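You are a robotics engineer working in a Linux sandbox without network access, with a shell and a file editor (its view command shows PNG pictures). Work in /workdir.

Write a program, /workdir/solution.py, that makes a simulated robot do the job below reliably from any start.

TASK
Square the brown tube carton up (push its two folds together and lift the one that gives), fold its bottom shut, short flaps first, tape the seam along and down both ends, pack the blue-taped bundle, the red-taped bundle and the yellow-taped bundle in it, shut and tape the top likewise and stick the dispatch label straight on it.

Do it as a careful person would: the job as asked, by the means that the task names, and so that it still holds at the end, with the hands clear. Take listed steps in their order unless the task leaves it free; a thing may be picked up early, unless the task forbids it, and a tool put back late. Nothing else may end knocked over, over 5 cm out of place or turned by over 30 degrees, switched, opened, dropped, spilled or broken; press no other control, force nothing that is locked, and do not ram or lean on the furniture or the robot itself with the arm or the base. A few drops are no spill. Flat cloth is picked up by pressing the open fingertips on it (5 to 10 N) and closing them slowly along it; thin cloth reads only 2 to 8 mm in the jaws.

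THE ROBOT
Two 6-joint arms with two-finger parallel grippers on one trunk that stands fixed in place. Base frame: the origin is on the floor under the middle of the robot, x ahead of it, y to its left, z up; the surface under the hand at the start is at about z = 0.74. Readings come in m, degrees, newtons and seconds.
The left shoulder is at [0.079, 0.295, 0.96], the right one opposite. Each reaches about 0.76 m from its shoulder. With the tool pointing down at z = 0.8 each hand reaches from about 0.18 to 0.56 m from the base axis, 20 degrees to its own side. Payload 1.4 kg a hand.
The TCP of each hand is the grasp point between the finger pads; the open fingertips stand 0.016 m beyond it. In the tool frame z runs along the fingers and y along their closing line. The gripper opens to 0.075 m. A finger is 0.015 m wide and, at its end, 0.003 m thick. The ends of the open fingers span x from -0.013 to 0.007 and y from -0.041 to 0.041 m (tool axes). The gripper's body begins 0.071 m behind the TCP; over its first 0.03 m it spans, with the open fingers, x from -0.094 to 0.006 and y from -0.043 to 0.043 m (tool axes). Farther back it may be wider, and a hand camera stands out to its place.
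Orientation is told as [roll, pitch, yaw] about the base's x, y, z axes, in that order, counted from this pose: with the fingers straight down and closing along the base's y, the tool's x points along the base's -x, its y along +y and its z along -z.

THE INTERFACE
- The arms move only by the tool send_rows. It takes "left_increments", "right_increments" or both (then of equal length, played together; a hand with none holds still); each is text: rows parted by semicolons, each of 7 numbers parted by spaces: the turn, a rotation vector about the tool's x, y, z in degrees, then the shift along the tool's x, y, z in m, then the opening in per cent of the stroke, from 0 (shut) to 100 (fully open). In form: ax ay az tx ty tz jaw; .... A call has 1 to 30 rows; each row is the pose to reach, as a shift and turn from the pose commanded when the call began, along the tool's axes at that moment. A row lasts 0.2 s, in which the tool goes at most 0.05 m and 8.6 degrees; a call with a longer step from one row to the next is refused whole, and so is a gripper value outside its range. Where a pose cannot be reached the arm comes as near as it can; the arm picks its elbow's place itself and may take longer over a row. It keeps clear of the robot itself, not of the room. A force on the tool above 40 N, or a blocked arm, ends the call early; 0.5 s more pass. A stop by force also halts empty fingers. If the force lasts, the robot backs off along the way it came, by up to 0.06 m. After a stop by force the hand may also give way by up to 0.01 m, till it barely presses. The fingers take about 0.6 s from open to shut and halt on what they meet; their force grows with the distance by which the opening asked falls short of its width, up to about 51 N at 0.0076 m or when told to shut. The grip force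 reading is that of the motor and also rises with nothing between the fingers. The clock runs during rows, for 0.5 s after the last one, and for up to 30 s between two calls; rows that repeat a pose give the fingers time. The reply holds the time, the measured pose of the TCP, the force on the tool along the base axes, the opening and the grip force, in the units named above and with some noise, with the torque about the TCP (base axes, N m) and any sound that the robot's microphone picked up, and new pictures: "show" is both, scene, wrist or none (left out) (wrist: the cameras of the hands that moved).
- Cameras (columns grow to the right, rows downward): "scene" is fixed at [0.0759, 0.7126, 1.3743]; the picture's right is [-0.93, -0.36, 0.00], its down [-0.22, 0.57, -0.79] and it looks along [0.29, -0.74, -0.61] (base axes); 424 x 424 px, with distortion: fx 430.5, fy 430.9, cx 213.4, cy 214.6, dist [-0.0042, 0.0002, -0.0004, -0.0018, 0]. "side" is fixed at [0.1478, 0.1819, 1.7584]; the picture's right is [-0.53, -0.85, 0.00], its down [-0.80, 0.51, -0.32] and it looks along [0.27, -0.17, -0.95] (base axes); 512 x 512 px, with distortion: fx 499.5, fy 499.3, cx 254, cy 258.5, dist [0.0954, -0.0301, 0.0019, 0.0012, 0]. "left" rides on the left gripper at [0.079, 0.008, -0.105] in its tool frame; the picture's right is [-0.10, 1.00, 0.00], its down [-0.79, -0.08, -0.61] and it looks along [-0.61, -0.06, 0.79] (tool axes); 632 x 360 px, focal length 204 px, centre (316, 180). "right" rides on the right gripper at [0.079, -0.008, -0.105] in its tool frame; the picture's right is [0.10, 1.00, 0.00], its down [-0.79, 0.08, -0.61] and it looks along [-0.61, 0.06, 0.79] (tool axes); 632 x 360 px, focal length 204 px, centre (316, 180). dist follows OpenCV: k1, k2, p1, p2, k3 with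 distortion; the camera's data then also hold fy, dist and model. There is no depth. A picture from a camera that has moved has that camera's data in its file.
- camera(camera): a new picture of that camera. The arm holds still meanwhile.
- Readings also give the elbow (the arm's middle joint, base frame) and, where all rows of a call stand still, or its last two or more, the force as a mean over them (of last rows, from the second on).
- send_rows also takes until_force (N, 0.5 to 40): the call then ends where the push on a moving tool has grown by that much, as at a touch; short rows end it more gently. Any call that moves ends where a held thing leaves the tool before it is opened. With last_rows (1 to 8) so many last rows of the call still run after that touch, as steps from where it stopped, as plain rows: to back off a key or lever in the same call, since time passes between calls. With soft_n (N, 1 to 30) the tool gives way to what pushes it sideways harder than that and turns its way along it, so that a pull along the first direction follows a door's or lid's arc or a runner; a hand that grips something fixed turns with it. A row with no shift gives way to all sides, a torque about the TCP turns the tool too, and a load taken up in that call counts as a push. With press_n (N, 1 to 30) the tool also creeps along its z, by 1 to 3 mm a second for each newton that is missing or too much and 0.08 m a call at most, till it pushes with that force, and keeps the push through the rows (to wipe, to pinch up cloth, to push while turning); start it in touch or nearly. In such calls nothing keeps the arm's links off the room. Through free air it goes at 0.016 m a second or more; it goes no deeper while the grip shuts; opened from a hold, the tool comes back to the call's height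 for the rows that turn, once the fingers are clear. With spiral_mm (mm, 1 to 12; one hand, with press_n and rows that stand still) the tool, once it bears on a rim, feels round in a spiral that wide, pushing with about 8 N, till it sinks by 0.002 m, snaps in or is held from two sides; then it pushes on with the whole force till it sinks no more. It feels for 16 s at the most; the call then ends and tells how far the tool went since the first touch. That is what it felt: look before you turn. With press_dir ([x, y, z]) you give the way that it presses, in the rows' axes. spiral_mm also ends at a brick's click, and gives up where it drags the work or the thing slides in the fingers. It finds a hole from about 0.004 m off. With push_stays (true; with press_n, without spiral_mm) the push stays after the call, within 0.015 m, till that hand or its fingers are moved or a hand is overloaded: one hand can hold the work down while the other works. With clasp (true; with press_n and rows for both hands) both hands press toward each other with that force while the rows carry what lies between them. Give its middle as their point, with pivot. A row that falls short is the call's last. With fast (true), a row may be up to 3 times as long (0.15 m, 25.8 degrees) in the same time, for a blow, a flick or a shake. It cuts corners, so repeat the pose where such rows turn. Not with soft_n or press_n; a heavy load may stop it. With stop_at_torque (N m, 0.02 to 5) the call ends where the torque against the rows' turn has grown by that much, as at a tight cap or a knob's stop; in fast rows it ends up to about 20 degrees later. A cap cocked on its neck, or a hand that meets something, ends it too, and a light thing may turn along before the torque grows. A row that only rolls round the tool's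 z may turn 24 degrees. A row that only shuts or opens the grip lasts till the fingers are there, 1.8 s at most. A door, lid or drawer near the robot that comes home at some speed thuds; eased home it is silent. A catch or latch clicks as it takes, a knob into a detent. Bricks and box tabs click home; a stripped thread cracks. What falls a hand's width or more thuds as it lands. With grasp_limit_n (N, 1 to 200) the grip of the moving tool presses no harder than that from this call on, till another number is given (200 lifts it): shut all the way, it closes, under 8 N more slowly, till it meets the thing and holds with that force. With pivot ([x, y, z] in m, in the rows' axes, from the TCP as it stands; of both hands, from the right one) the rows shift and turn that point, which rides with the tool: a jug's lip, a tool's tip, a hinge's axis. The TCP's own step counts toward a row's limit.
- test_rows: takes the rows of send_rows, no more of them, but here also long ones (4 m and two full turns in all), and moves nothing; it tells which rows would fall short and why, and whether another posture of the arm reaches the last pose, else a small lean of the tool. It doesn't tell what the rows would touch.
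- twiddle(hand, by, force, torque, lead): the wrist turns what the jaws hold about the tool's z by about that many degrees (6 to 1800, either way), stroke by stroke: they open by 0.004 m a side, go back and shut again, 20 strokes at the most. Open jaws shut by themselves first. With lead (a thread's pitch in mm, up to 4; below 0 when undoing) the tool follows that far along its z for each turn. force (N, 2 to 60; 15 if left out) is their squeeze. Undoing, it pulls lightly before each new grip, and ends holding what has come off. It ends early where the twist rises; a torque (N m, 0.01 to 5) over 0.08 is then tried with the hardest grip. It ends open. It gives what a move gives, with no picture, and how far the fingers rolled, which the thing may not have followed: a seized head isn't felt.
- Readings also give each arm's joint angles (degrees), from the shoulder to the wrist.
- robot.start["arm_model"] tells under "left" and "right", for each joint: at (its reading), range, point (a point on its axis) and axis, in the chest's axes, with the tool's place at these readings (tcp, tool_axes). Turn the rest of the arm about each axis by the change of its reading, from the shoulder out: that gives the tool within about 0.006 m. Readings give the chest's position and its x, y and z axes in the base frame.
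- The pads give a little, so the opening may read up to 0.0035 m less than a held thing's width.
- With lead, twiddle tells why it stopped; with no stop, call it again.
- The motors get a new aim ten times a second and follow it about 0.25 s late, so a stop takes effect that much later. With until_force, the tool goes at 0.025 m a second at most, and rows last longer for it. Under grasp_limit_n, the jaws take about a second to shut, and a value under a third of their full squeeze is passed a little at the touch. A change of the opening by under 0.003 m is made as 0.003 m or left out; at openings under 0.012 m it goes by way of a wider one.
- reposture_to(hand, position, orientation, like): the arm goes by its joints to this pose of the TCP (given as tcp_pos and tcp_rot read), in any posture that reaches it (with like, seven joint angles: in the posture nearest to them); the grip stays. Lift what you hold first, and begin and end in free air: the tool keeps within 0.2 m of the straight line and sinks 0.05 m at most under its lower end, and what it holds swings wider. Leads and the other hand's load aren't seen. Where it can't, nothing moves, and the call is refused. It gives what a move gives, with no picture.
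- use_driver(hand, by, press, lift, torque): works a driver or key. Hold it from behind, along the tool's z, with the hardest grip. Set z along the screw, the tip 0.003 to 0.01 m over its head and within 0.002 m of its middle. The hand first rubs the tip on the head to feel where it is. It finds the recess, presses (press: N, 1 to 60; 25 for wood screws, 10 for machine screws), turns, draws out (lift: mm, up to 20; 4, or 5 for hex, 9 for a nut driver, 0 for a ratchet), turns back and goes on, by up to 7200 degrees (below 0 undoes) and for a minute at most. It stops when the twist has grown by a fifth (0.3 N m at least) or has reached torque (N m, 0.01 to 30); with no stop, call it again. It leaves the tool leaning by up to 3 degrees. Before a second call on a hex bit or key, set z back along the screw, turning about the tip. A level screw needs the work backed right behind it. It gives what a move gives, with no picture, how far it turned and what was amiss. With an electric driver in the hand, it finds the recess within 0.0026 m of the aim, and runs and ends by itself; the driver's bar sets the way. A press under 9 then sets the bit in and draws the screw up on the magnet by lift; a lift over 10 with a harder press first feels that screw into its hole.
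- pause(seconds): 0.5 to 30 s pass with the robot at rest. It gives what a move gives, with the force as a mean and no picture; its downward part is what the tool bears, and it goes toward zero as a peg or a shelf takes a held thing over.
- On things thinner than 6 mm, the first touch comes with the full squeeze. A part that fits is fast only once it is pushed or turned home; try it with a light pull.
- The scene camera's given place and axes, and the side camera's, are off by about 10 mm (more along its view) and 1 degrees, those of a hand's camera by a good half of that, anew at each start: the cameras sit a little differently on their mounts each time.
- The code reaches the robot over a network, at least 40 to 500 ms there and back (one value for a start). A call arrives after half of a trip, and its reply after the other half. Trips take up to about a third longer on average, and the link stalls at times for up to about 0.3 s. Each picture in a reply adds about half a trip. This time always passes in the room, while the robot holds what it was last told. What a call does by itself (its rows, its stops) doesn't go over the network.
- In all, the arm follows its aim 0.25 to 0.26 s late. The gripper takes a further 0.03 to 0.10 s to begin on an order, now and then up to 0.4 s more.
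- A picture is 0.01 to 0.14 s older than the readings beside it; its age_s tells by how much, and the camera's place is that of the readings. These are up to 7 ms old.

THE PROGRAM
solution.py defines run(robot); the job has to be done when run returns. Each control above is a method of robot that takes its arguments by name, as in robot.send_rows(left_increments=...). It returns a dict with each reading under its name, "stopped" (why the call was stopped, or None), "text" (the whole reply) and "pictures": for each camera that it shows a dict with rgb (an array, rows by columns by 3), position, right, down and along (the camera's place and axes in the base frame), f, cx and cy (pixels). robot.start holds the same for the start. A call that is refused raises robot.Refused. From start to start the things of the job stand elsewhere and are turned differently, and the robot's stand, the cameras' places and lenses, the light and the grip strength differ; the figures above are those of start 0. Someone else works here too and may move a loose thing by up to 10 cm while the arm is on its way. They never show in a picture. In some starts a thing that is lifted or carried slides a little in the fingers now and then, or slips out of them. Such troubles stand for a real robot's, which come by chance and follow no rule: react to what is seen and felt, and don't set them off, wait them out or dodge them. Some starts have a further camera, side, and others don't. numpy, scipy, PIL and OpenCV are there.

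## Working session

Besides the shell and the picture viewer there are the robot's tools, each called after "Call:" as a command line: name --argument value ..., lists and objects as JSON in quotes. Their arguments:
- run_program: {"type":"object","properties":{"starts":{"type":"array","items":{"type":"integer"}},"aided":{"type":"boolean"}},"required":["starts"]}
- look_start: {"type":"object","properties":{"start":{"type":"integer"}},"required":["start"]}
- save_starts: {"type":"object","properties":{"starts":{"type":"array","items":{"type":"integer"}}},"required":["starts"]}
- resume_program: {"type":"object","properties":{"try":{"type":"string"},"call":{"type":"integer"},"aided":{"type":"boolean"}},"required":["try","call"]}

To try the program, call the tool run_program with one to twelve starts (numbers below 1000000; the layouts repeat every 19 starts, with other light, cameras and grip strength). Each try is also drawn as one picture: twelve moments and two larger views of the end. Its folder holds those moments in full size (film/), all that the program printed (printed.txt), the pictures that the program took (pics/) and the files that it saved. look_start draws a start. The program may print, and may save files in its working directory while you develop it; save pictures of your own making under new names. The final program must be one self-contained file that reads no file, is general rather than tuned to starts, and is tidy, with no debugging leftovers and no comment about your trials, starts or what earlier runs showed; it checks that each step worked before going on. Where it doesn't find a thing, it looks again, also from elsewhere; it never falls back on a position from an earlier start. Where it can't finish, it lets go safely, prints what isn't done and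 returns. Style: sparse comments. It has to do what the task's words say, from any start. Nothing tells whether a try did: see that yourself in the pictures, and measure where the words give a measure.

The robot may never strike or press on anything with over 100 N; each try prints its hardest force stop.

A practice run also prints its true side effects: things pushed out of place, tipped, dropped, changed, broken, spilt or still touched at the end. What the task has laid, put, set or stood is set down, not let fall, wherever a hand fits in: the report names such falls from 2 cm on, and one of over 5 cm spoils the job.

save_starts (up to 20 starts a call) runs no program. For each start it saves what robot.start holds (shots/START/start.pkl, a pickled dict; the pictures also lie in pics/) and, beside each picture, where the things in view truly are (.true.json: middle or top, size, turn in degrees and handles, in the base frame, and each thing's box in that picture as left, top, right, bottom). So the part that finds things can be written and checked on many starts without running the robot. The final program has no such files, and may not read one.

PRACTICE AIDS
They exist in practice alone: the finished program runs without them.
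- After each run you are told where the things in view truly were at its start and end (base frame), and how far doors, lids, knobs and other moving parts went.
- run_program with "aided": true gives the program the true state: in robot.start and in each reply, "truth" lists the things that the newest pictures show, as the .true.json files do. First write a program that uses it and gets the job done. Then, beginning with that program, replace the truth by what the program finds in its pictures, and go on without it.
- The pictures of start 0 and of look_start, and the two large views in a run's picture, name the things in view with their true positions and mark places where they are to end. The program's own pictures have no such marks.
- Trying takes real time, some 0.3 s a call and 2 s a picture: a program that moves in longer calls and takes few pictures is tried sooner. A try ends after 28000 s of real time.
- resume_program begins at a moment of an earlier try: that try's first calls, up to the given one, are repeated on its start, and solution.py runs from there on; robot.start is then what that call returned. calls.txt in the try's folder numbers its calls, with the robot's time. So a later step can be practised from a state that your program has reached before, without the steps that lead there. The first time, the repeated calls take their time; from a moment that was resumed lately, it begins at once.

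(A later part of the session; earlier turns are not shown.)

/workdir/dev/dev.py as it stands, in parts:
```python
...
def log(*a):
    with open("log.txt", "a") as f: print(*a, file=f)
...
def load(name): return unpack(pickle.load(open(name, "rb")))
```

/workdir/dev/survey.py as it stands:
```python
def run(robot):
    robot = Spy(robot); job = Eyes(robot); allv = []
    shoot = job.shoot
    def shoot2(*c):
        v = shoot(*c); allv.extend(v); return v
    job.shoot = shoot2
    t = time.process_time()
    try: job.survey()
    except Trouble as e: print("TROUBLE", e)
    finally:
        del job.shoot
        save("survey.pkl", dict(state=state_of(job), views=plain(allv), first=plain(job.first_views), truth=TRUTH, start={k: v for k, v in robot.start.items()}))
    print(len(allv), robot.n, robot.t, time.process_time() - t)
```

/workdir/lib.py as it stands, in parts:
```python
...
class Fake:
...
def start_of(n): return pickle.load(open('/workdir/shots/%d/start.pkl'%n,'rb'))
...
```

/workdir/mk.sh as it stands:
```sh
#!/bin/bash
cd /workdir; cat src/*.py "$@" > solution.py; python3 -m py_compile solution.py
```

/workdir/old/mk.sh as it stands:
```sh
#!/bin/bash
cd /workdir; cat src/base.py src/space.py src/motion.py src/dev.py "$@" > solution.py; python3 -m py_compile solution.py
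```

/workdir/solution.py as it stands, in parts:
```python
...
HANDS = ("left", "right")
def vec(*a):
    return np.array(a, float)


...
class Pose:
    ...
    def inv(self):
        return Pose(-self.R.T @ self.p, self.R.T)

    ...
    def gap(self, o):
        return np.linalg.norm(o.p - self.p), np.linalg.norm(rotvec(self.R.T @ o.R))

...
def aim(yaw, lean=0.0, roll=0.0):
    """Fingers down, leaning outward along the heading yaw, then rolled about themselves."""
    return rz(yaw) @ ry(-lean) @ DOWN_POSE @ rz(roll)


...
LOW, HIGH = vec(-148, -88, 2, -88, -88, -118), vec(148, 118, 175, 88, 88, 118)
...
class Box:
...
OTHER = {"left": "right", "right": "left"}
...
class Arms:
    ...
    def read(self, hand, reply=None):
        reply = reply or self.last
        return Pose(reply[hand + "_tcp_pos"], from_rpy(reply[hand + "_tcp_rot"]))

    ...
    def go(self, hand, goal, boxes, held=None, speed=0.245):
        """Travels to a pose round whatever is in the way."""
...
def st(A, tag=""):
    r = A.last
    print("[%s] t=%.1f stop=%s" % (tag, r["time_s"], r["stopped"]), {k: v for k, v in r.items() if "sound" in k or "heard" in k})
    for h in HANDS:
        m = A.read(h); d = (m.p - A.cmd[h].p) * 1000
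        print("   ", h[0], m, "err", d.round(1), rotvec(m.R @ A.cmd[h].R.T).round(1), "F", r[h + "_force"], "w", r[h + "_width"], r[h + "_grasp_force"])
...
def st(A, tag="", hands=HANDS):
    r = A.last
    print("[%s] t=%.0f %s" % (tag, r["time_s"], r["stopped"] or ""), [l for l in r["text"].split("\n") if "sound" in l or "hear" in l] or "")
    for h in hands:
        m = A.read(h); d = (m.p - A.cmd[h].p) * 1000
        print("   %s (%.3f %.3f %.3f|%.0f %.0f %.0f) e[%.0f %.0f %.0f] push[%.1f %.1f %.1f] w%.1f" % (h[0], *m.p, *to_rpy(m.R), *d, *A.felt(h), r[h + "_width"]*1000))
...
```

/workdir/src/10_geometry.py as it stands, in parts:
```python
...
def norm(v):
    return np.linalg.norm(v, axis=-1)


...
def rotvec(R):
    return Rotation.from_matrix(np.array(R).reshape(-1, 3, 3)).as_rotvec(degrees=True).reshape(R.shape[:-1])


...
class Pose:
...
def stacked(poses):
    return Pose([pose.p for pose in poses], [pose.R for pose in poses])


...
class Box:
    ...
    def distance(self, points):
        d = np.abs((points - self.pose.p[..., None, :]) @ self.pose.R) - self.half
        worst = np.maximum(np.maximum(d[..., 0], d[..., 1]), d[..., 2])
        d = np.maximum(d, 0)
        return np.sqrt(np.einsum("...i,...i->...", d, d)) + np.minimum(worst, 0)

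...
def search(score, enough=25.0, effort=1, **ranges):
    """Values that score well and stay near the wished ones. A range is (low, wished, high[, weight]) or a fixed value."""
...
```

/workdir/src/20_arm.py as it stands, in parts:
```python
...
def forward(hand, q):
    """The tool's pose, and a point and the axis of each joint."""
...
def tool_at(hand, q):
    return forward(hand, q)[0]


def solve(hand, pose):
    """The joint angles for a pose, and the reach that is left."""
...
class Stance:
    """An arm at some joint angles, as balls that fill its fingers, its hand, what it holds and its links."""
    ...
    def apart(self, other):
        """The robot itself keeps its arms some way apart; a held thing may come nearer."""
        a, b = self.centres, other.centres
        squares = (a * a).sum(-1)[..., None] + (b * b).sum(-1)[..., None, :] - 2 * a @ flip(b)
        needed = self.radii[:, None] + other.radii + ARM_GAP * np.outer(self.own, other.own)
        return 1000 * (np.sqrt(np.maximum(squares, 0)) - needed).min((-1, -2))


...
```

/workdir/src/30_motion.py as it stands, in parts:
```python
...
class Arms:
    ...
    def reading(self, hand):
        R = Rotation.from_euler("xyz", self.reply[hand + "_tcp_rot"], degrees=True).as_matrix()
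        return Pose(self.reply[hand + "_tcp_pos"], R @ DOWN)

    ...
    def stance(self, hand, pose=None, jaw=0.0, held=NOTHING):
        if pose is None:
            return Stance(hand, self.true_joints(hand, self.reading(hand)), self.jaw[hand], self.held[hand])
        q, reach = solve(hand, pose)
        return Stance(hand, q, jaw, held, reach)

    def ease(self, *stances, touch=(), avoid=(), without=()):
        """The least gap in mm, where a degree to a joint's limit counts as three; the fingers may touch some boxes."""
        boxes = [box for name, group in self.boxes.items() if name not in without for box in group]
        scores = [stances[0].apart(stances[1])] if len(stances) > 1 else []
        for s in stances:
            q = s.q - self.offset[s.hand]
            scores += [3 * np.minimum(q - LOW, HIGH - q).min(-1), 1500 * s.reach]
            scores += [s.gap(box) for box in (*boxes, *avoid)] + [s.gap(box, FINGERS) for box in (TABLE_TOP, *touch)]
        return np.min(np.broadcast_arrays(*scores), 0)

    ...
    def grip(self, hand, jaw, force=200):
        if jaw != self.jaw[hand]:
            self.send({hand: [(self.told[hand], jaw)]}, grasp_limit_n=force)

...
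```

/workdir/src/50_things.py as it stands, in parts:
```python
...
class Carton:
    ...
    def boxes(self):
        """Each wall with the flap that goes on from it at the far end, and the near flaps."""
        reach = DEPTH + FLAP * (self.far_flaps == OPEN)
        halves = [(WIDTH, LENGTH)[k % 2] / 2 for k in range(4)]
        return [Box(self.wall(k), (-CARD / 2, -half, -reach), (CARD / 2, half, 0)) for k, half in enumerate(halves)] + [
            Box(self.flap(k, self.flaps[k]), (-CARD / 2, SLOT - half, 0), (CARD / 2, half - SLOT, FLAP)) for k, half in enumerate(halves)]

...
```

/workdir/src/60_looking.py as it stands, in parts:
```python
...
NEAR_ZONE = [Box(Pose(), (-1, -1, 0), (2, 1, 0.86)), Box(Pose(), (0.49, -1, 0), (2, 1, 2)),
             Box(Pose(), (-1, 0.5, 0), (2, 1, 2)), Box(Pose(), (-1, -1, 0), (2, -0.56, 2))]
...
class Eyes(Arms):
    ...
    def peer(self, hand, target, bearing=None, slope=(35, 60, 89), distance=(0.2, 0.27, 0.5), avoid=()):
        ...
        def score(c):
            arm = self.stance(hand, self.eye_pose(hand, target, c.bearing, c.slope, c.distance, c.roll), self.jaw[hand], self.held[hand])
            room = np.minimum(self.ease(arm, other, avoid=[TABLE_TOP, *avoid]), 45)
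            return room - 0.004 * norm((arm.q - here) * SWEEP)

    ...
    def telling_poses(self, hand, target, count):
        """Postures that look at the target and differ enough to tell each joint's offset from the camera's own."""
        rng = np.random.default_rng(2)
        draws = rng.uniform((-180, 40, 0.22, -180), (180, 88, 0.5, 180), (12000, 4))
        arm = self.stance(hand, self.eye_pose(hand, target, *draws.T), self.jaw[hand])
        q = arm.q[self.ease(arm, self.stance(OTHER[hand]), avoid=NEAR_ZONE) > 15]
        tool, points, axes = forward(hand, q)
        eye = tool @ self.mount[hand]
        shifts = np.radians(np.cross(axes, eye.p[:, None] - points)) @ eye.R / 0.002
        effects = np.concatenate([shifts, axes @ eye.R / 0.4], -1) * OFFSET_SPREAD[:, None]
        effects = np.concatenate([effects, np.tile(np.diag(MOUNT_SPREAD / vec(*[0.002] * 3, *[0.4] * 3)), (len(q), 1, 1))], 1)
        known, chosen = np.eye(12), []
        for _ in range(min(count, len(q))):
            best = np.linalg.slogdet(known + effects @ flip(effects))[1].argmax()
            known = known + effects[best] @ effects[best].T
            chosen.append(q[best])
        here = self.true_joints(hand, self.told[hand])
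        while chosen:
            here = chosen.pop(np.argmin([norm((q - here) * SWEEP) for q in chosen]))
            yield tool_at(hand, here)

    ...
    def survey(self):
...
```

View /workdir/v/m.png

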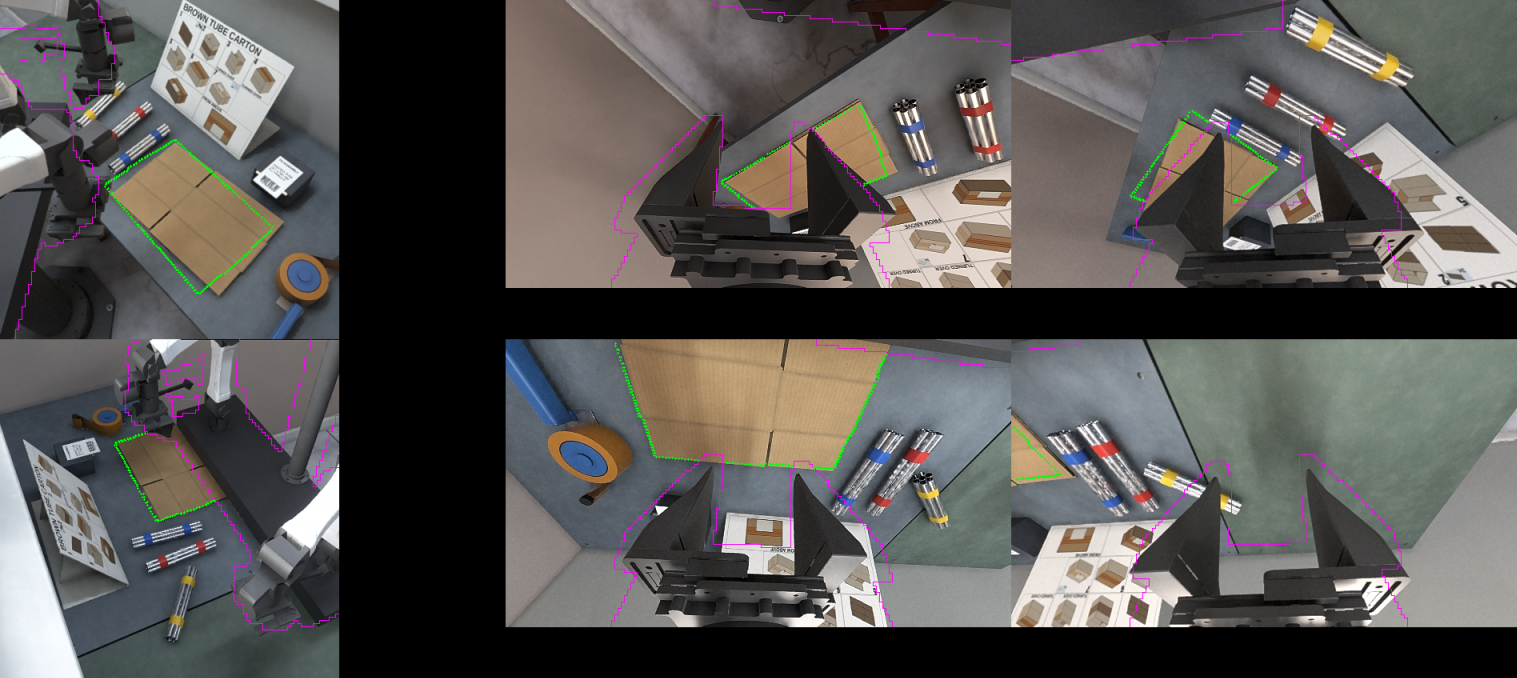

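```bash
cd /workdir && python3 - <<'E'
s=open('src/30_motion.py').read()
s=s.replace("def ease(self, *stances, touch=(), avoid=(), without=()):","def ease(self, *stances, beside=None, touch=(), avoid=(), without=()):")
s=s.replace("scores = [stances[0].apart(stances[1])] if len(stances) > 1 else []","scores = [stances[0].apart(other) for other in (*stances[1:], beside) if other]")
open('src/30_motion.py','w').write(s)
s=open('src/60_looking.py').read()
s=s.replace("self.ease(arm, other, avoid=[TABLE_TOP, *avoid])","self.ease(arm, beside=other, avoid=[TABLE_TOP, *avoid])")
s=s.replace("self.ease(arm, self.stance(OTHER[hand]), avoid=NEAR_ZONE)","self.ease(arm, beside=self.stance(OTHER[hand]), avoid=NEAR_ZONE)")
open('src/60_looking.py','w').write(s)
E
./mk.sh dev/dev.py dev/survey.py && echo ok
```

```text
ok
```

Call:
run_program --starts '[3]' --aided true

```text
start 3: the program ran to its end; ended at 73 s after 38 calls; force stops 0; side effects: none; picture: runs/088_start3/film.png
truly, at the start (base frame, m): brown tube carton middle [0.482, 0.205, 0.742], turned -42.0 degrees; blue-taped bundle middle [0.378, 0.347, 0.758], turned -43.0 degrees; brown tube carton inside top [0.452, 0.172, 0.823], turned -42.0 degrees; red-taped bundle middle [0.323, 0.437, 0.758], turned -38.0 degrees; yellow-taped bundle middle [0.235, 0.526, 0.758], turned -31.0 degrees; dispatch label middle [0.759, 0.217, 0.815], turned -45.0 degrees; brown tube carton left bottom flap middle [0.393, 0.168, 0.748], turned to 0.0 degrees (shut 90.0, open 0.0); brown tube carton front bottom flap middle [0.42, 0.138, 0.742], turned to 0.0 degrees (shut 90.0, open 0.0); brown tube carton left wall middle [0.452, 0.232, 0.748], turned to 2.0 degrees (shut 90.0, open 0.0); brown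 tube carton back bottom flap middle [0.538, 0.03, 0.751], turned to 0.0 degrees (shut 90.0, open 0.0); brown tube carton left top flap middle [0.511, 0.297, 0.748], turned to 0.0 degrees (shut 90.0, open 0.0); brown tube carton right bottom flap middle [0.571, 0.006, 0.745], turned to -0.0 degrees (shut 90.0, open 0.0); brown tube carton front top flap middle [0.543, 0.273, 0.742], turned to 0.0 degrees (shut 90.0, open 0.0); brown tube carton back wall middle [0.6, 0.097, 0.751], turned to 178.0 degrees (shut 90.0, open 0.0); leaflet middle [0.601, 0.538, 0.873], turned -47.0 degrees; brown tube carton right wall middle [0.63, 0.07, 0.745], turned to 2.0 degrees (shut 90.0, open 0.0)
truly, at the end (base frame, m): blue-taped bundle middle [0.378, 0.347, 0.758], turned -43.0 degrees; brown tube carton inside top [0.452, 0.172, 0.823], turned -42.0 degrees; red-taped bundle middle [0.323, 0.437, 0.758], turned -38.0 degrees; yellow-taped bundle middle [0.235, 0.526, 0.758], turned -31.0 degrees; dispatch label middle [0.759, 0.217, 0.815], turned -45.0 degrees; brown tube carton left bottom flap middle [0.393, 0.168, 0.748], turned to 0.0 degrees (shut 90.0, open 0.0); brown tube carton front bottom flap middle [0.42, 0.138, 0.742], turned to 0.0 degrees (shut 90.0, open 0.0); brown tube carton left wall middle [0.452, 0.232, 0.748], turned to 2.0 degrees (shut 90.0, open 0.0); brown tube carton left top flap middle [0.511, 0.297, 0.748], turned to 0.0 degrees (shut 90.0, open 0.0); brown tube carton back bottom flap middle [0.538, 0.03, 0.751], turned to 0.0 degrees (shut 90.0, open 0.0); brown tube carton front top flap middle [0.543, 0.273, 0.742], turned to 0.0 degrees (shut 90.0, open 0.0); brown tube carton back wall middle [0.6, 0.097, 0.751], turned to 178.0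 degrees (shut 90.0, open 0.0); leaflet middle [0.601, 0.538, 0.873], turned -47.0 degrees; brown tube carton right bottom flap middle [0.571, 0.006, 0.745], turned to -0.0 degrees (shut 90.0, open 0.0); brown tube carton right wall middle [0.63, 0.07, 0.745], turned to 2.0 degrees (shut 90.0, open 0.0); brown tube carton back top flap middle [0.661, 0.165, 0.751], turned to 0.0 degrees (shut 90.0, open 0.0)
truly, parts that move: brown tube carton left bottom flap turns from 90 (shut) to 0 (open) degrees: 0 at the start, 0 to 0 on the way, 0 at the end; brown tube carton front bottom flap turns from 90 (shut) to 0 (open) degrees: 0 at the start, 0 to 0 on the way, 0 at the end; brown tube carton left wall turns from 90 (shut) to 0 (open) degrees: 2 at the start, 2 to 2 on the way, 2 at the end; brown tube carton back bottom flap turns from 90 (shut) to 0 (open) degrees: 0 at the start, 0 to 0 on the way, 0 at the end; brown tube carton left top flap turns from 90 (shut) to 0 (open) degrees: 0 at the start, 0 to 0 on the way, 0 at the end; brown tube carton right bottom flap turns from 90 (shut) to 0 (open) degrees: -0 at the start, -0 to -0 on the way, -0 at the end; brown tube carton front top flap turns from 90 (shut) to 0 (open) degrees: 0 at the start, 0 to 0 on the way, 0 at the end; brown tube carton back wall turns from 90 (shut) to 0 (open) degrees: 178 at the start, 178 to 178 on the way, 178 at the end
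TROUBLE a move was cut short (out of reach)
18 38 72.6 1.918578943
```

```bash
cd /workdir && ls runs/088_start3; cat runs/088_start3/log.txt | cut -c1-400; tail -3 runs/088_start3/calls.txt | cut -c1-1500
```

```text
calls.txt
film
film.png
log.txt
pics
printed.txt
solution.py
survey.pkl
   <38 send_rows> right hand out of reach, approached as far as the arm can: row 10 (row 10: the arm would meet the other arm; short by 0.024 m and 5.0 degrees)
36 69.5 s send_rows
37 69.7 s camera
38 72.6 s send_rows
```

```bash
cd /workdir && cat > t0.py <<'E'
from lib import *
d=load('runs/088_start3/survey.pkl'); st=d['state']
job=Eyes(Fake(d['start'])); job.__dict__.update(st)
L=st['told']['left']; R=st['told']['right']
a=job.stance('left',L,100); b=job.stance('right',R,100)
print(L.p,R.p,a.q,b.q,a.apart(b))
D=norm(a.centres[:,None]-b.centres)-a.radii[:,None]-b.radii
i,j=np.unravel_index(D.argmin(),D.shape); print(i,j,D.min(),len(a.radii))
print(np.sort(D.ravel())[:10]); print([(int(k//D.shape[1]),int(k%D.shape[1])) for k in np.argsort(D.ravel())[:10]])
E
python3 t0.py; grep -rh "would meet" runs/*/log.txt runs/*/printed.txt | cut -c1-200 | head -20
```

```text
[0.271 0.4   1.001] [0.269 0.158 0.955] [ 24.854  -8.199 106.495  71.529  -1.701   9.707] [ 85.116  46.572  76.182  46.862 -64.166 -96.167] 30.24155080607116
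29 21 0.06024155080607196 30
[0.06  0.068 0.073 0.077 0.078 0.079 0.082 0.089 0.096 0.1  ]
[(29, 21), (28, 22), (29, 14), (29, 16), (29, 18), (29, 22), (28, 21), (27, 22), (29, 10), (29, 12)]
   <38 send_rows> right hand out of reach, approached as far as the arm can: row 10 (row 10: the arm would meet the other arm; short by 0.024 m and 5.0 degrees)
   <3 send_rows> right hand out of reach, approached as far as the arm can: row 2 (row 2: the arm would meet the robot's body; short by 0.005 m and 0.0 degrees)
   <21 send_rows> left hand out of reach, approached as far as the arm can: row 1 (row 1: the arm would meet the other arm; short by 0.01 m and 1.0 degrees) | right hand out of reach, approached as fa
   <30 send_rows> left hand out of reach, approached as far as the arm can: row 3 (row 3: the arm would meet the other arm; short by 0.015 m and 1.0 degrees) | right hand out of reach, approached as f
gap 19.0 gap 15.0 gap 20.0 gap 35.0 gap 31.0    <25 send_rows> right hand out of reach, approached as far as the arm can: row 3 (row 3: the arm would meet the other arm; short by 0.012 m and 3.0 degre
   <1 send_rows> right hand out of reach, approached as far as the arm can: row 1 (row 1: the arm would meet the other arm; short by 0.013 m and 0.0 degrees)
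```

View /workdir/runs/088_start3/film.png

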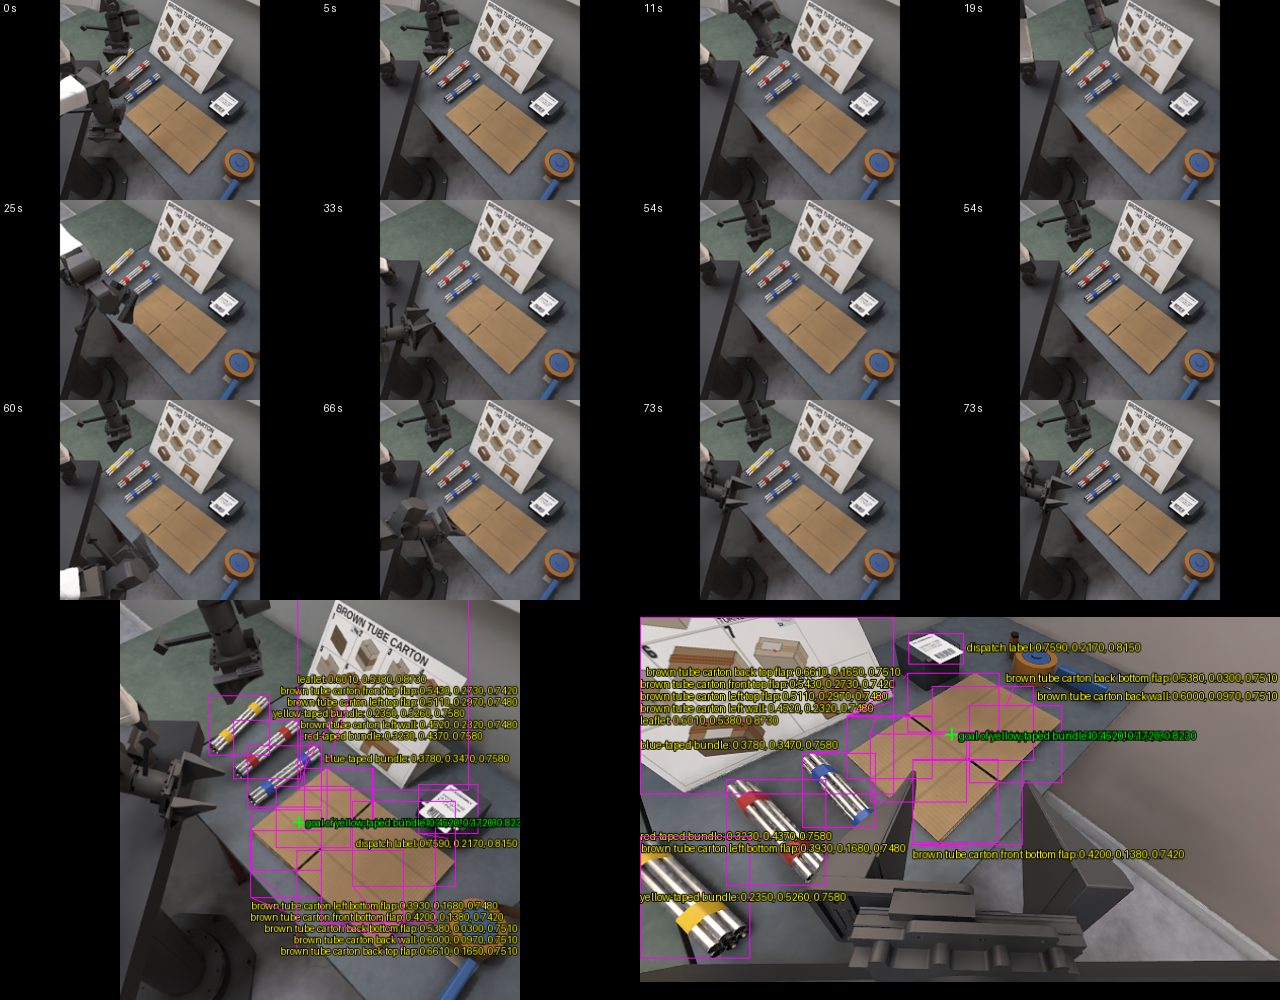

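```bash
cd /workdir && cat > dev/guard.py <<'E'
def run(robot):
    job = Eyes(robot); rng = np.random.default_rng(int(robot.start["right_tcp_pos"][1] * 1e4) % 1000); out = []
    q0 = {h: solve(h, job.told[h])[0] for h in HANDS}
    def draw(h, n):
        P = Pose(rng.uniform((0.15, -0.35, 0.76), (0.6, 0.35, 1.1), (n, 3)), aim(rng.uniform(-180, 180, n), rng.uniform(0, 85, n), rng.uniform(-180, 180, n)))
        q, r = solve(h, P); ok = (r > 0.02) & (np.minimum(q - LOW, HIGH - q).min(-1) > 10) & (np.abs(q[:, 4]) < 70)
        return q[ok]
    Q = {h: draw(h, 60000) for h in HANDS}
    k = 0
    while len(out) < 260 and k < 200000:
        k += 1
        b = {h: Q[h][rng.integers(len(Q[h]))] for h in HANDS}
        mode = "arms" if len(out) < 200 else "body"
        if mode == "body":
            h = HANDS[len(out) % 2]; b[OTHER[h]] = q0[OTHER[h]]
        t = np.linspace(0, 1, 200)[:, None]
        S = {h: Stance(h, q0[h] + t * (b[h] - q0[h]), 100) for h in HANDS}
        g = S["left"].apart(S["right"]) + 30
        body = np.min([S[h].gap(box) for h in HANDS for box in TRUNK], 0)
        if mode == "body": g, body = body, g
        if g.min() > -10: continue
        j = np.argmax(g < -10); i = np.flatnonzero(g[:j] > 75)
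        if not len(i) or body[:j].min() < 45: continue
        i = i[-1]
        tt = np.r_[np.linspace(0, t[i, 0], 5)[1:-1], np.linspace(t[i, 0], t[j, 0], 27)][:, None]
        qq = {h: q0[h] + tt * (b[h] - q0[h]) for h in HANDS}; texts = {}
        jaw = rng.choice([0, 100])
        for h in HANDS:
            st = job.told[h].inv() @ tool_at(h, qq[h])
            texts[h + "_increments"] = ";".join("%.3f %.3f %.3f %.5f %.5f %.5f %.1f" % (*a, *s, jaw) for a, s in zip(rotvec(st.R), st.p))
        try: r = robot.test_rows(**texts)
        except robot.Refused as e: log("refused", e); continue
        out.append((mode, qq, jaw, r["text"]))
    pickle.dump(out, open("guard.pkl", "wb"))
    print(len(out), k)
E
./mk.sh dev/dev.py dev/guard.py
```

```text
(no output)
```

Call:
run_program --starts '[5]' --aided true

```text
start 5: the program ran to its end; ended at 66 s after 260 calls; force stops 0; side effects: none; picture: runs/089_start5/film.png
truly, at the start (base frame, m): brown tube carton middle [0.46, -0.09, 0.742], turned -90.0 degrees; blue-taped bundle middle [0.435, 0.068, 0.758], turned 86.0 degrees; brown tube carton inside top [0.415, -0.09, 0.823], turned -90.0 degrees; red-taped bundle middle [0.426, 0.141, 0.758], turned -94.0 degrees; yellow-taped bundle middle [0.574, 0.281, 0.758], turned -51.0 degrees; dispatch label middle [0.685, -0.3, 0.815], turned -90.0 degrees; brown tube carton front bottom flap middle [0.369, -0.09, 0.742], turned to 0.0 degrees (shut 90.0, open 0.0); brown tube carton left bottom flap middle [0.373, -0.05, 0.748], turned to 0.0 degrees (shut 90.0, open 0.0); brown tube carton back bottom flap middle [0.369, -0.25, 0.751], turned to 0.0 degrees (shut 90.0, open 0.0); brown tube carton left wall middle [0.46,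 -0.05, 0.748], turned to 2.0 degrees (shut 90.0, open 0.0); brown tube carton back wall middle [0.46, -0.25, 0.751], turned to 178.0 degrees (shut 90.0, open 0.0); brown tube carton front top flap middle [0.551, -0.09, 0.742], turned to 0.0 degrees (shut 90.0, open 0.0); brown tube carton left top flap middle [0.547, -0.05, 0.748], turned to 0.0 degrees (shut 90.0, open 0.0); brown tube carton back top flap middle [0.551, -0.25, 0.751], turned to 0.0 degrees (shut 90.0, open 0.0); leaflet middle [0.0, 0.799, 0.873], turned 0.0 degrees
truly, at the end (base frame, m): brown tube carton middle [0.46, -0.09, 0.742], turned -90.0 degrees; blue-taped bundle middle [0.435, 0.068, 0.758], turned 86.0 degrees; brown tube carton inside top [0.415, -0.09, 0.823], turned -90.0 degrees; red-taped bundle middle [0.426, 0.141, 0.758], turned -94.0 degrees; yellow-taped bundle middle [0.574, 0.281, 0.758], turned -51.0 degrees; dispatch label middle [0.685, -0.3, 0.815], turned -90.0 degrees; brown tube carton front bottom flap middle [0.369, -0.09, 0.742], turned to 0.0 degrees (shut 90.0, open 0.0); brown tube carton left bottom flap middle [0.373, -0.05, 0.748], turned to 0.0 degrees (shut 90.0, open 0.0); brown tube carton back bottom flap middle [0.369, -0.25, 0.751], turned to 0.0 degrees (shut 90.0, open 0.0); brown tube carton left wall middle [0.46, -0.05, 0.748], turned to 2.0 degrees (shut 90.0, open 0.0); brown tube carton back wall middle [0.46, -0.25, 0.751], turned to 178.0 degrees (shut 90.0, open 0.0); brown tube carton front top flap middle [0.551, -0.09, 0.742], turned to 0.0 degrees (shut 90.0, open 0.0); brown tube carton left top flap middle [0.547, -0.05, 0.748], turned to 0.0 degrees (shut 90.0, open 0.0); brown tube carton back top flap middle [0.551, -0.25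, 0.751], turned to 0.0 degrees (shut 90.0, open 0.0); leaflet middle [0.0, 0.799, 0.873], turned 0.0 degrees
truly, parts that move: brown tube carton front bottom flap turns from 90 (shut) to 0 (open) degrees: 0 at the start, 0 to 0 on the way, 0 at the end; brown tube carton left bottom flap turns from 90 (shut) to 0 (open) degrees: 0 at the start, 0 to 0 on the way, 0 at the end; brown tube carton back bottom flap turns from 90 (shut) to 0 (open) degrees: 0 at the start, 0 to 0 on the way, 0 at the end; brown tube carton left wall turns from 90 (shut) to 0 (open) degrees: 2 at the start, 2 to 2 on the way, 2 at the end; brown tube carton back wall turns from 90 (shut) to 0 (open) degrees: 178 at the start, 178 to 178 on the way, 178 at the end; brown tube carton front top flap turns from 90 (shut) to 0 (open) degrees: 0 at the start, 0 to 0 on the way, 0 at the end; brown tube carton left top flap turns from 90 (shut) to 0 (open) degrees: 0 at the start, 0 to 0 on the way, 0 at the end; brown tube carton back top flap turns from 90 (shut) to 0 (open) degrees: 0 at the start, 0 to 0 on the way, 0 at the end
260 1959
```

```bash
cd /workdir && cat > t0.py <<'E'
from lib import *
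o=pickle.load(open('runs/089_start5/guard.pkl','rb'))
for k in (0,1,2,3,205,206): print(o[k][0],o[k][2],o[k][3][:700],'\n')
E
python3 t0.py
```

```text
arms 0 every row is in reach 

arms 100 every row is in reach 

arms 100 left hand would fall short: row 14, 15, 16, 17, 18, 19, 20, 21, 22, 23, 24, 25, 26, 27, 28, 29, 30 (row 14: the arm would meet the other arm; short by 0.007 m and 1.0 degrees; no clear posture reaches the last pose from here; it does with the tool turned by [2.0, -15.0, 0.0] degrees about the base axes) 

arms 0 left hand would fall short: row 18, 19, 20, 21, 22, 23, 24, 25, 26, 27, 28, 29, 30 (row 18: the arm would meet the other arm; short by 0.006 m and 1.0 degrees; no clear posture reaches the last pose from here) 

body 100 right hand would fall short: row 23, 24, 25, 26, 27, 28, 29, 30 (row 23: the arm would meet the robot's body; short by 0.005 m and 4.0 degrees; no clear posture reaches the last pose from here) 

body 100 left hand would fall short: row 28, 29, 30 (row 28: the arm would meet the robot's body; short by 0.006 m and 4.0 degrees; no clear posture reaches the last pose from here; it does with the tool turned by [-2.0, 11.0, 10.0] degrees about the base axes) 
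```

```bash
cd /workdir && cat > t0.py <<'E'
from lib import *
import re
o=pickle.load(open('runs/089_start5/guard.pkl','rb'))
job=Eyes(Fake(start_of(5))); q0={h:solve(h,job.told[h])[0] for h in HANDS}
A=[];B=[];nA=[];nB=[]
for mode,qq,jaw,text in o:
    if mode!='arms': continue
    for h in HANDS:
        m=re.search(h+r" hand would fall short: [^(]*\(row (\d+): ([^;]*)",text)
        S=Stance(h,qq[h],jaw); g1=S.apart(Stance(OTHER[h],qq[OTHER[h]],jaw))+30; g2=S.apart(Stance(OTHER[h],q0[OTHER[h]],100))+30
        if m and 'other' in m.group(2): r=int(m.group(1))-1; A.append(g1[r]); B.append(g2[r])
        elif not m: nA.append(g1.min()); nB.append(g2.min())
for x in (A,B,nA,nB): print(len(x),np.percentile(x,[0,5,25,50,75,95,100]).round())
E
python3 t0.py
```

```text
61 [-21.  -7.   6.  14.  24.  41.  61.]
61 [-47. -40.  28.  75. 128. 174. 302.]
339 [-23. -14. -12. -11. -10.  20.  36.]
339 [-52.  25. 145. 220. 314. 412. 447.]
```

```bash
cd /workdir && cat > t0.py <<'E'
from lib import *
import re, collections
o=pickle.load(open('runs/089_start5/guard.pkl','rb'))
def name(i): return 'fing' if i<10 else 'body' if i<14 else 'rail' if i<18 else 'motor' if i==18 else 'cam' if i<21 else 'wrist' if i==21 else 'fore' if i<27 else 'upper'
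res=collections.defaultdict(list)
print(collections.Counter((('left hand would' in t),('right hand would' in t)) for m,_,_,t in o if m=='arms'))
for mode,qq,jaw,text in o:
    if mode!='arms': continue
    ms=re.findall(r"\(row (\d+): ([^;]*)",text)
    if any('other' not in m[1] for m in ms): continue
    r=min([int(m[0]) for m in ms])-1 if ms else 29
    a=Stance('left',qq['left'][r],jaw); b=Stance('right',qq['right'][r],jaw)
    D=norm(a.centres[:,None]-b.centres)-a.radii[:,None]-b.radii
    i,j=np.unravel_index(D.argmin(),D.shape)
    res[tuple(sorted((name(i),name(j))))].append(('%d'%(D.min()*1000))+('' if ms else '*'))
for k in sorted(res): print(k,' '.join(res[k]))
E
python3 t0.py
```

```text
Counter({(False, False): 140, (True, False): 58, (False, True): 1, (True, True): 1})
('body', 'body') -10* 1* 9* 3 23* -10* -10*
('body', 'cam') -12* 0 10* -10* -11* 5 -13* -11* -11*
('body', 'fing') -12* -11* -22* -10* -10* -20 -8* -11* 29* -3* 24* 33 -10* 12* 19 -16* -10*
('body', 'fore') 38 -9* 25 -11* 11 -6* -11* 16 -10* 37 -11* 11 23 -10* -11* -9*
('body', 'motor') -12* -1*
('body', 'rail') 14* -11* 12* -10* 20* -6 4* -10* -10* 14 -13* -10* 44 26* 36* -6* -2 -11* -11* 10 7 -13* -10* -12* -10* 6 7
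('body', 'upper') 11*
('body', 'wrist') -11* 42 -7* 9 31 -12* 15 15 -13* -10* -9* -13* -10*
('cam', 'fing') 26* 14* -13* -10* -10* -11* -1* 24* -12* -10* -8 -11*
('cam', 'fore') -13* -11* -11*
('cam', 'motor') -12* -11* -10*
('cam', 'rail') -11* 4 -10*
('cam', 'wrist') -10* 27 -11
('fing', 'fing') -10* -10* -10* -12* 3 -10* -10* 1*
('fing', 'fore') -10* 0 -17* 17 6 24* -12* -10*
('fing', 'motor') -10* 11
('fing', 'rail') 40 -10* -12* 16* 11 -11* -14* 3* 17 9 -10* -12*
('fing', 'wrist') -11* 12* -5* 22 -13* -11* -10* -11* -11* -10*
('fore', 'fore') -10* -10* -10* -10* 36 -7 29 0 -11*
('fore', 'rail') -12* 16 -10* -10* 4* -10* -12* -10* 10 26 -10*
('fore', 'wrist') -12* 1 -11*
('rail', 'rail') 36* 16 -10* 20 -10* 11 0
('rail', 'wrist') -4* -6* 13 17 14 -10* 61 -10* 13 35 -11* 8
('wrist', 'wrist') 27 -11*
```

```bash
cd /workdir && cat > dev/guard.py <<'E'
def run(robot):
    job = Eyes(robot); rng = np.random.default_rng(5); out = []
    job.boxes["z"] = [Box(Pose(), (-1, -1, 0), (2, 1, 0.80)), Box(Pose(), (0.6, -1, 0), (2, 1, 2))]
    def draw(h, n):
        P = Pose(rng.uniform((0.15, -0.35, 0.78), (0.6, 0.35, 1.1), (n, 3)), aim(rng.uniform(-180, 180, n), rng.uniform(0, 85, n), rng.uniform(-180, 180, n)))
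        q, r = solve(h, P); ok = (r > 0.02) & (np.minimum(q - LOW, HIGH - q).min(-1) > 10) & (np.abs(q[:, 4]) < 70)
        return q[ok]
    Q = {h: draw(h, 60000) for h in HANDS}
    home = {"left": Pose((0.27, 0.4, 1.0), aim(15, 10)), "right": Pose((0.27, -0.4, 1.0), aim(-15, 10))}
    for rnd in range(16):
        h = HANDS[rnd % 2]; o = OTHER[h]
        try:
            job.go(h, home[h]); job.grip(h, rng.choice([0, 100])); job.grip(o, rng.choice([0, 100]))
            S = Stance(o, Q[o], 100); P = tool_at(o, Q[o])
            ok = np.flatnonzero((job.ease(S) > 30) & (S.apart(job.stance(h)) > 100) & (np.abs(P.p[:, 1]) < 0.15))
            job.go(o, tool_at(o, Q[o][rng.choice(ok)]))
        except Trouble as e: log(e); continue
        qo = solve(o, job.reading(o))[0]; q0 = solve(h, job.told[h])[0]; So = Stance(o, qo, job.jaw[o]); n = 0
        for k in range(5000):
            b = Q[h][rng.integers(len(Q[h]))]; t = np.linspace(0, 1, 200)[:, None]
            S = Stance(h, q0 + t * (b - q0), job.jaw[h]); g = S.apart(So) + 30
            if g.min() > -15: continue
            body = np.min([S.gap(box) for box in TRUNK], 0)
            j = np.argmax(g < -15); i = np.flatnonzero(g[:j] > 80)
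            if not len(i) or body[:j].min() < 45: continue
            i = i[-1]; tt = np.r_[np.linspace(0, t[i, 0], 5)[1:-1], np.linspace(t[i, 0], t[j, 0], 27)][:, None]
            qq = q0 + tt * (b - q0); st = job.told[h].inv() @ tool_at(h, qq)
            try: r = robot.test_rows(**{h + "_increments": ";".join("%.3f %.3f %.3f %.5f %.5f %.5f %.1f" % (*a, *s, job.jaw[h]) for a, s in zip(rotvec(st.R), st.p))})
            except robot.Refused as e: log("refused", e); continue
            out.append((h, qq, qo, dict(job.jaw), r["text"])); n += 1
            if n == 25: break
    pickle.dump(out, open("guard.pkl", "wb"))
    print(len(out))
E
./mk.sh dev/dev.py dev/guard.py && cat > t0.py <<'E'
from lib import *
import re, collections
o=pickle.load(open('runs/089_start5/guard.pkl','rb'))
def name(i): return 'fing' if i<10 else 'body' if i<14 else 'rail' if i<18 else 'motor' if i==18 else 'cam' if i<21 else 'wrist' if i==21 else 'fore' if i<27 else 'upper'
res=collections.defaultdict(list)
for mode,qq,jaw,text in o:
    if mode!='body': continue
    ms=re.findall(r"\(row (\d+): ([^;]*)",text)
    r=min([int(m[0]) for m in ms])-1 if ms else 29
    best=(9,)
    for h in HANDS:
        a=Stance(h,qq[h][r],100)
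        for n,box in enumerate(TRUNK):
            D=box.distance(a.centres[:-3])-a.radii[:-3]
            if D.min()<best[0]: best=(D.min(),n,name(D.argmin()))
    res[best[1:]].append(('%d'%(best[0]*1000))+('' if ms else '*')+('' if not ms or 'body' in ms[0][1] else '?'))
for k in sorted(res): print(k,' '.join(res[k]))
E
python3 t0.py
```

```text
(0, 'body') -2 -11*
(0, 'cam') -12* -10* -10* -11* 15
(0, 'fing') -11 -10* 1 -11* 4 -5 -2 -10 -10* 5 19 -10* -10* -10* -10* 9 5 -6 -7 0 -10* -11* -10* -10 -6 -7 -10* 10 13 -7 -4 -10* -11 -10* -10* -1 -10* -6 0 0
(0, 'rail') -10* -3 -10* -10* -11*
(0, 'wrist') -2
(2, 'cam') -7 -10* -6
(2, 'fing') 9
(3, 'cam') -5 -10 -10*
```

Call:
run_program --starts '[5]' --aided true

```text
start 5: the program ran to its end; ended at 241 s after 452 calls; force stops 0; side effects: none; picture: runs/090_start5/film.png
truly, at the start (base frame, m): brown tube carton middle [0.46, -0.09, 0.742], turned -90.0 degrees; blue-taped bundle middle [0.435, 0.068, 0.758], turned 86.0 degrees; brown tube carton inside top [0.415, -0.09, 0.823], turned -90.0 degrees; red-taped bundle middle [0.426, 0.141, 0.758], turned -94.0 degrees; yellow-taped bundle middle [0.574, 0.281, 0.758], turned -51.0 degrees; dispatch label middle [0.685, -0.3, 0.815], turned -90.0 degrees; brown tube carton front bottom flap middle [0.369, -0.09, 0.742], turned to 0.0 degrees (shut 90.0, open 0.0); brown tube carton left bottom flap middle [0.373, -0.05, 0.748], turned to 0.0 degrees (shut 90.0, open 0.0); brown tube carton back bottom flap middle [0.369, -0.25, 0.751], turned to 0.0 degrees (shut 90.0, open 0.0); brown tube carton left wall middle [0.46, -0.05, 0.748], turned to 2.0 degrees (shut 90.0, open 0.0); brown tube carton back wall middle [0.46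, -0.25, 0.751], turned to 178.0 degrees (shut 90.0, open 0.0); brown tube carton front top flap middle [0.551, -0.09, 0.742], turned to 0.0 degrees (shut 90.0, open 0.0); brown tube carton left top flap middle [0.547, -0.05, 0.748], turned to 0.0 degrees (shut 90.0, open 0.0); brown tube carton back top flap middle [0.551, -0.25, 0.751], turned to 0.0 degrees (shut 90.0, open 0.0); leaflet middle [0.0, 0.799, 0.873], turned 0.0 degrees
truly, at the end (base frame, m): brown tube carton middle [0.46, -0.09, 0.742], turned -90.0 degrees; blue-taped bundle middle [0.435, 0.068, 0.758], turned 86.0 degrees; brown tube carton inside top [0.415, -0.09, 0.823], turned -90.0 degrees; red-taped bundle middle [0.426, 0.141, 0.758], turned -94.0 degrees; yellow-taped bundle middle [0.574, 0.281, 0.758], turned -51.0 degrees; dispatch label middle [0.685, -0.3, 0.815], turned -90.0 degrees; brown tube carton back bottom flap middle [0.369, -0.25, 0.751], turned to 0.0 degrees (shut 90.0, open 0.0); brown tube carton left bottom flap middle [0.373, -0.05, 0.748], turned to 0.0 degrees (shut 90.0, open 0.0); brown tube carton left wall middle [0.46, -0.05, 0.748], turned to 2.0 degrees (shut 90.0, open 0.0); brown tube carton front bottom flap middle [0.369, -0.09, 0.742], turned to 0.0 degrees (shut 90.0, open 0.0); brown tube carton back wall middle [0.46, -0.25, 0.751], turned to 178.0 degrees (shut 90.0, open 0.0); blue tape gun middle [0.493, -0.498, 0.769], turned 5.0 degrees; brown tube carton left top flap middle [0.547, -0.05, 0.748], turned to 0.0 degrees (shut 90.0, open 0.0); brown tube carton front top flap middle [0.551, -0.09, 0.742], turned to 0.0 degrees (shut 90.0, open 0.0); brown tube carton back top flap middle [0.551, -0.25, 0.751], turned to 0.0 degrees (shut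 90.0, open 0.0)
truly, parts that move: brown tube carton front bottom flap turns from 90 (shut) to 0 (open) degrees: 0 at the start, 0 to 0 on the way, 0 at the end; brown tube carton left bottom flap turns from 90 (shut) to 0 (open) degrees: 0 at the start, 0 to 0 on the way, 0 at the end; brown tube carton back bottom flap turns from 90 (shut) to 0 (open) degrees: 0 at the start, 0 to 0 on the way, 0 at the end; brown tube carton left wall turns from 90 (shut) to 0 (open) degrees: 2 at the start, 2 to 2 on the way, 2 at the end; brown tube carton back wall turns from 90 (shut) to 0 (open) degrees: 178 at the start, 178 to 178 on the way, 178 at the end; brown tube carton front top flap turns from 90 (shut) to 0 (open) degrees: 0 at the start, 0 to 0 on the way, 0 at the end; brown tube carton left top flap turns from 90 (shut) to 0 (open) degrees: 0 at the start, 0 to 0 on the way, 0 at the end; brown tube carton back top flap turns from 90 (shut) to 0 (open) degrees: 0 at the start, 0 to 0 on the way, 0 at the end
400
```

```bash
cd /workdir && cat runs/090_start5/log.txt | grep -v test_rows | cut -c1-200 | head; cat > t0.py <<'E'
from lib import *
import re, collections
o=pickle.load(open('runs/090_start5/guard.pkl','rb'))
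def name(i): return 'fing' if i<10 else 'body' if i<14 else 'rail' if i<18 else 'motor' if i==18 else 'cam' if i<21 else 'wrist' if i==21 else 'fore' if i<27 else 'upper'
res=collections.defaultdict(list)
for h,qq,qo,jaw,text in o:
    ms=re.findall(r"\(row (\d+): ([^;]*)",text)
    if any('other' not in m[1] for m in ms): continue
    r=min([int(m[0]) for m in ms])-1 if ms else 29
    a=Stance(h,qq[r],jaw[h]); b=Stance(OTHER[h],qo,jaw[OTHER[h]])
    D=norm(a.centres[:,None]-b.centres)-a.radii[:,None]-b.radii
    i,j=np.unravel_index(D.argmin(),D.shape)
    res[tuple(sorted((name(i),name(j))))].append(('%d'%(D.min()*1000))+('' if ms else '*'))
for k in sorted(res): print(k,' '.join(sorted(res[k],key=lambda s:int(s.strip('*')))))
E
python3 t0.py
```

```text
('body', 'body') -17* -16* -15* -15* -15* -15* -15* -6 -2 2 12 13 15 22 37 41
('body', 'cam') -18* -17* -16* -16* -16* -16* -16* -16* -15* -15* -15* -15* -15* -15* -15* -15* -15* -15* -12 -2 -2 8 22 25 28 38
('body', 'fing') -18* -17* -17* -17* -17* -17* -16* -16* -16* -16* -16* -15* -15* -15* -15* -15* -15* -15* -15 -15* -15* -15* -15* -15* -12 -10 -3 3 11 19 25 30 34 34 39 41
('body', 'fore') -16 -9 -4 0 0 0 2 3 6 7 10 17 31 59 68 68
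('body', 'rail') -16* -16 -15* -15* -15* -15* -15* -15* -15* -11 -1 0 2 3 3 10 12 13 17 23 23 30 30 32 33 36 40
('body', 'wrist') 3 6 11 18 20 23 23 37 45 46 57
('cam', 'cam') -15* -15* -4
('cam', 'fing') -17* -16* -16* -16* -16* -15* -15* -15* -15* -15* -15* -15* -15* -15* -15* -15* -7 -6 -3 16 26
('cam', 'fore') -8 0 19 21
('cam', 'rail') -17* -17* -16* -16* -15* -15* -15* -15* -15* -15* -8 -7 -6 -5 4 5 33 37
('cam', 'wrist') -16* -6 1 18 28
('fing', 'fing') -18* -17* -16* -15* -15* -15* -15* -15* -15* -15* -15* -15* -15* -15*
('fing', 'fore') -12 -10 -6 -5 -2 -1 -1 -1 -1 0 0 0 1 1 1 3 3 4 4 4 4 4 4 5 7 7 10 10 11 12 13 16 42
('fing', 'motor') -17* -16 -15* -12 0 3 37
('fing', 'rail') -17* -16* -16* -15* -15 -15 -15* -15* -15* -13 -13 -13 -12 -10 -7 -5 -3 -1 1 2 3 4 6 6 11 14 17 24 28 49
('fing', 'wrist') -16 -15 -13 -12 -10 -9 -8 -6 -5 -5 -4 -3 -1 0 3 4 4 4 5 7 7 7 7 8 12 16 25 29 58
('fore', 'fore') -17* -17 -16* -16 -15* -15* -15* -12 -11 -11 -10 11 12 15 21 29 36 45 48 56
('fore', 'rail') -16 -15* -14 -13 -13 -9 -7 -6 -1 -1 0 1 2 3 3 7 7 8 9 10 11 13 13 13 14 14 14 15 17 17 17 17 20 21 25 29 30 39 42 43 48 50 51 54
('fore', 'wrist') -14 -7 -2 3 4 5 34 34 36
('motor', 'rail') -15 14
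('rail', 'rail') -15* -15* -11 -2 5 7 9 13 15 18 23 42
('rail', 'wrist') 5 9 17 18 21 25 26 28 29 31 31 31 38 38 42 44 48cat: runs/090_start5/log.txt: No such file or directory
```

```bash
cd /workdir && cat > t0.py <<'E'
from lib import *
import re, collections
from scipy.optimize import least_squares
o=pickle.load(open('runs/090_start5/guard.pkl','rb'))
PA=[];PB=[];fail=[];J=[]
def pts(h,q):
    t,p,_=forward(h,q); return t,p
rows=[]
for h,qq,qo,jaw,text in o:
    ms=re.findall(r"\(row (\d+): ([^;]*); short by ([\d.]+) m and ([\d.]+)",text)
    if any('other' not in m[1] for m in ms): continue
    if ms:
        r=int(ms[0][0])-1; d=float(ms[0][2]); a=float(ms[0][3])
        # where the arm stopped: go back along the path by the shortfall
        T=tool_at(h,qq); far=norm(T.p[:r+1]-T.p[r]); idx=np.interp(-d,-far,np.arange(r+1))
        q=qq[int(idx)]+(idx%1)*(qq[min(int(idx)+1,29)]-qq[int(idx)])
        rows.append((h,q,qo,1,r-idx))
    else: rows.append((h,qq[27],qo,0,0))
print(np.percentile([r[4] for r in rows if r[3]],[5,50,95]))
def pack2(k):
    T=[pts(r[0] if k==1 else OTHER[r[0]],r[k]) for r in rows]; return stacked([t for t,_ in T]),np.array([p for _,p in T])
A,B=pack2(1),pack2(2); fail=np.array([r[3] for r in rows])>0
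def balls(X,v):
    t,p=X; S,E,K,W=p[:,1],p[:,2],p[:,3],p[:,4]; out=[];rad=[]
    def seg(a,b,r0,r1,n=7):
        for s in np.linspace(0,1,n): out.append(a+s*(b-a)); rad.append(r0+s*(r1-r0))
    H=t@vec(v[5],0,v[6]); F=t@vec(v[8],0,v[9])
    seg(S,E,v[0],v[0]); seg(E,K,v[1],v[2],12); seg(K,W,v[3],v[3],4); seg(W,H,v[4],v[7]); seg(H,F,v[7],v[10])
    return np.stack(out,1),np.array(rad)
def gap(v):
    a,r=balls(A,v); b,_=balls(B,v)
    D=norm(a[:,:,None]-b[:,None])-r[:,None]-r
    return D.reshape(len(D),-1).min(1)*1000,D
def res(v):
    g=gap(v)[0]; return np.where(fail,g,np.minimum(g,0))
v=least_squares(res,[.06,.05,.05,.05,.05,-.044,-.09,.045,0,0,.01],loss='soft_l1',f_scale=4,x_scale=.01).x
e=res(v); print(v, np.percentile(e[fail],[0,5,25,50,75,95,100]), np.percentile(e[~fail],[0,5,25]))
E
python3 t0.py
```

```text
[0.522 1.047 1.58 ]
[ 0.06   0.079 -0.273  0.065  0.068 -0.038 -0.134  0.068 -0.007 -0.027  0.011] [-54.863 -24.689  -7.209   0.756  11.53   43.078  72.422] [-34.613 -14.481   0.   ]
```

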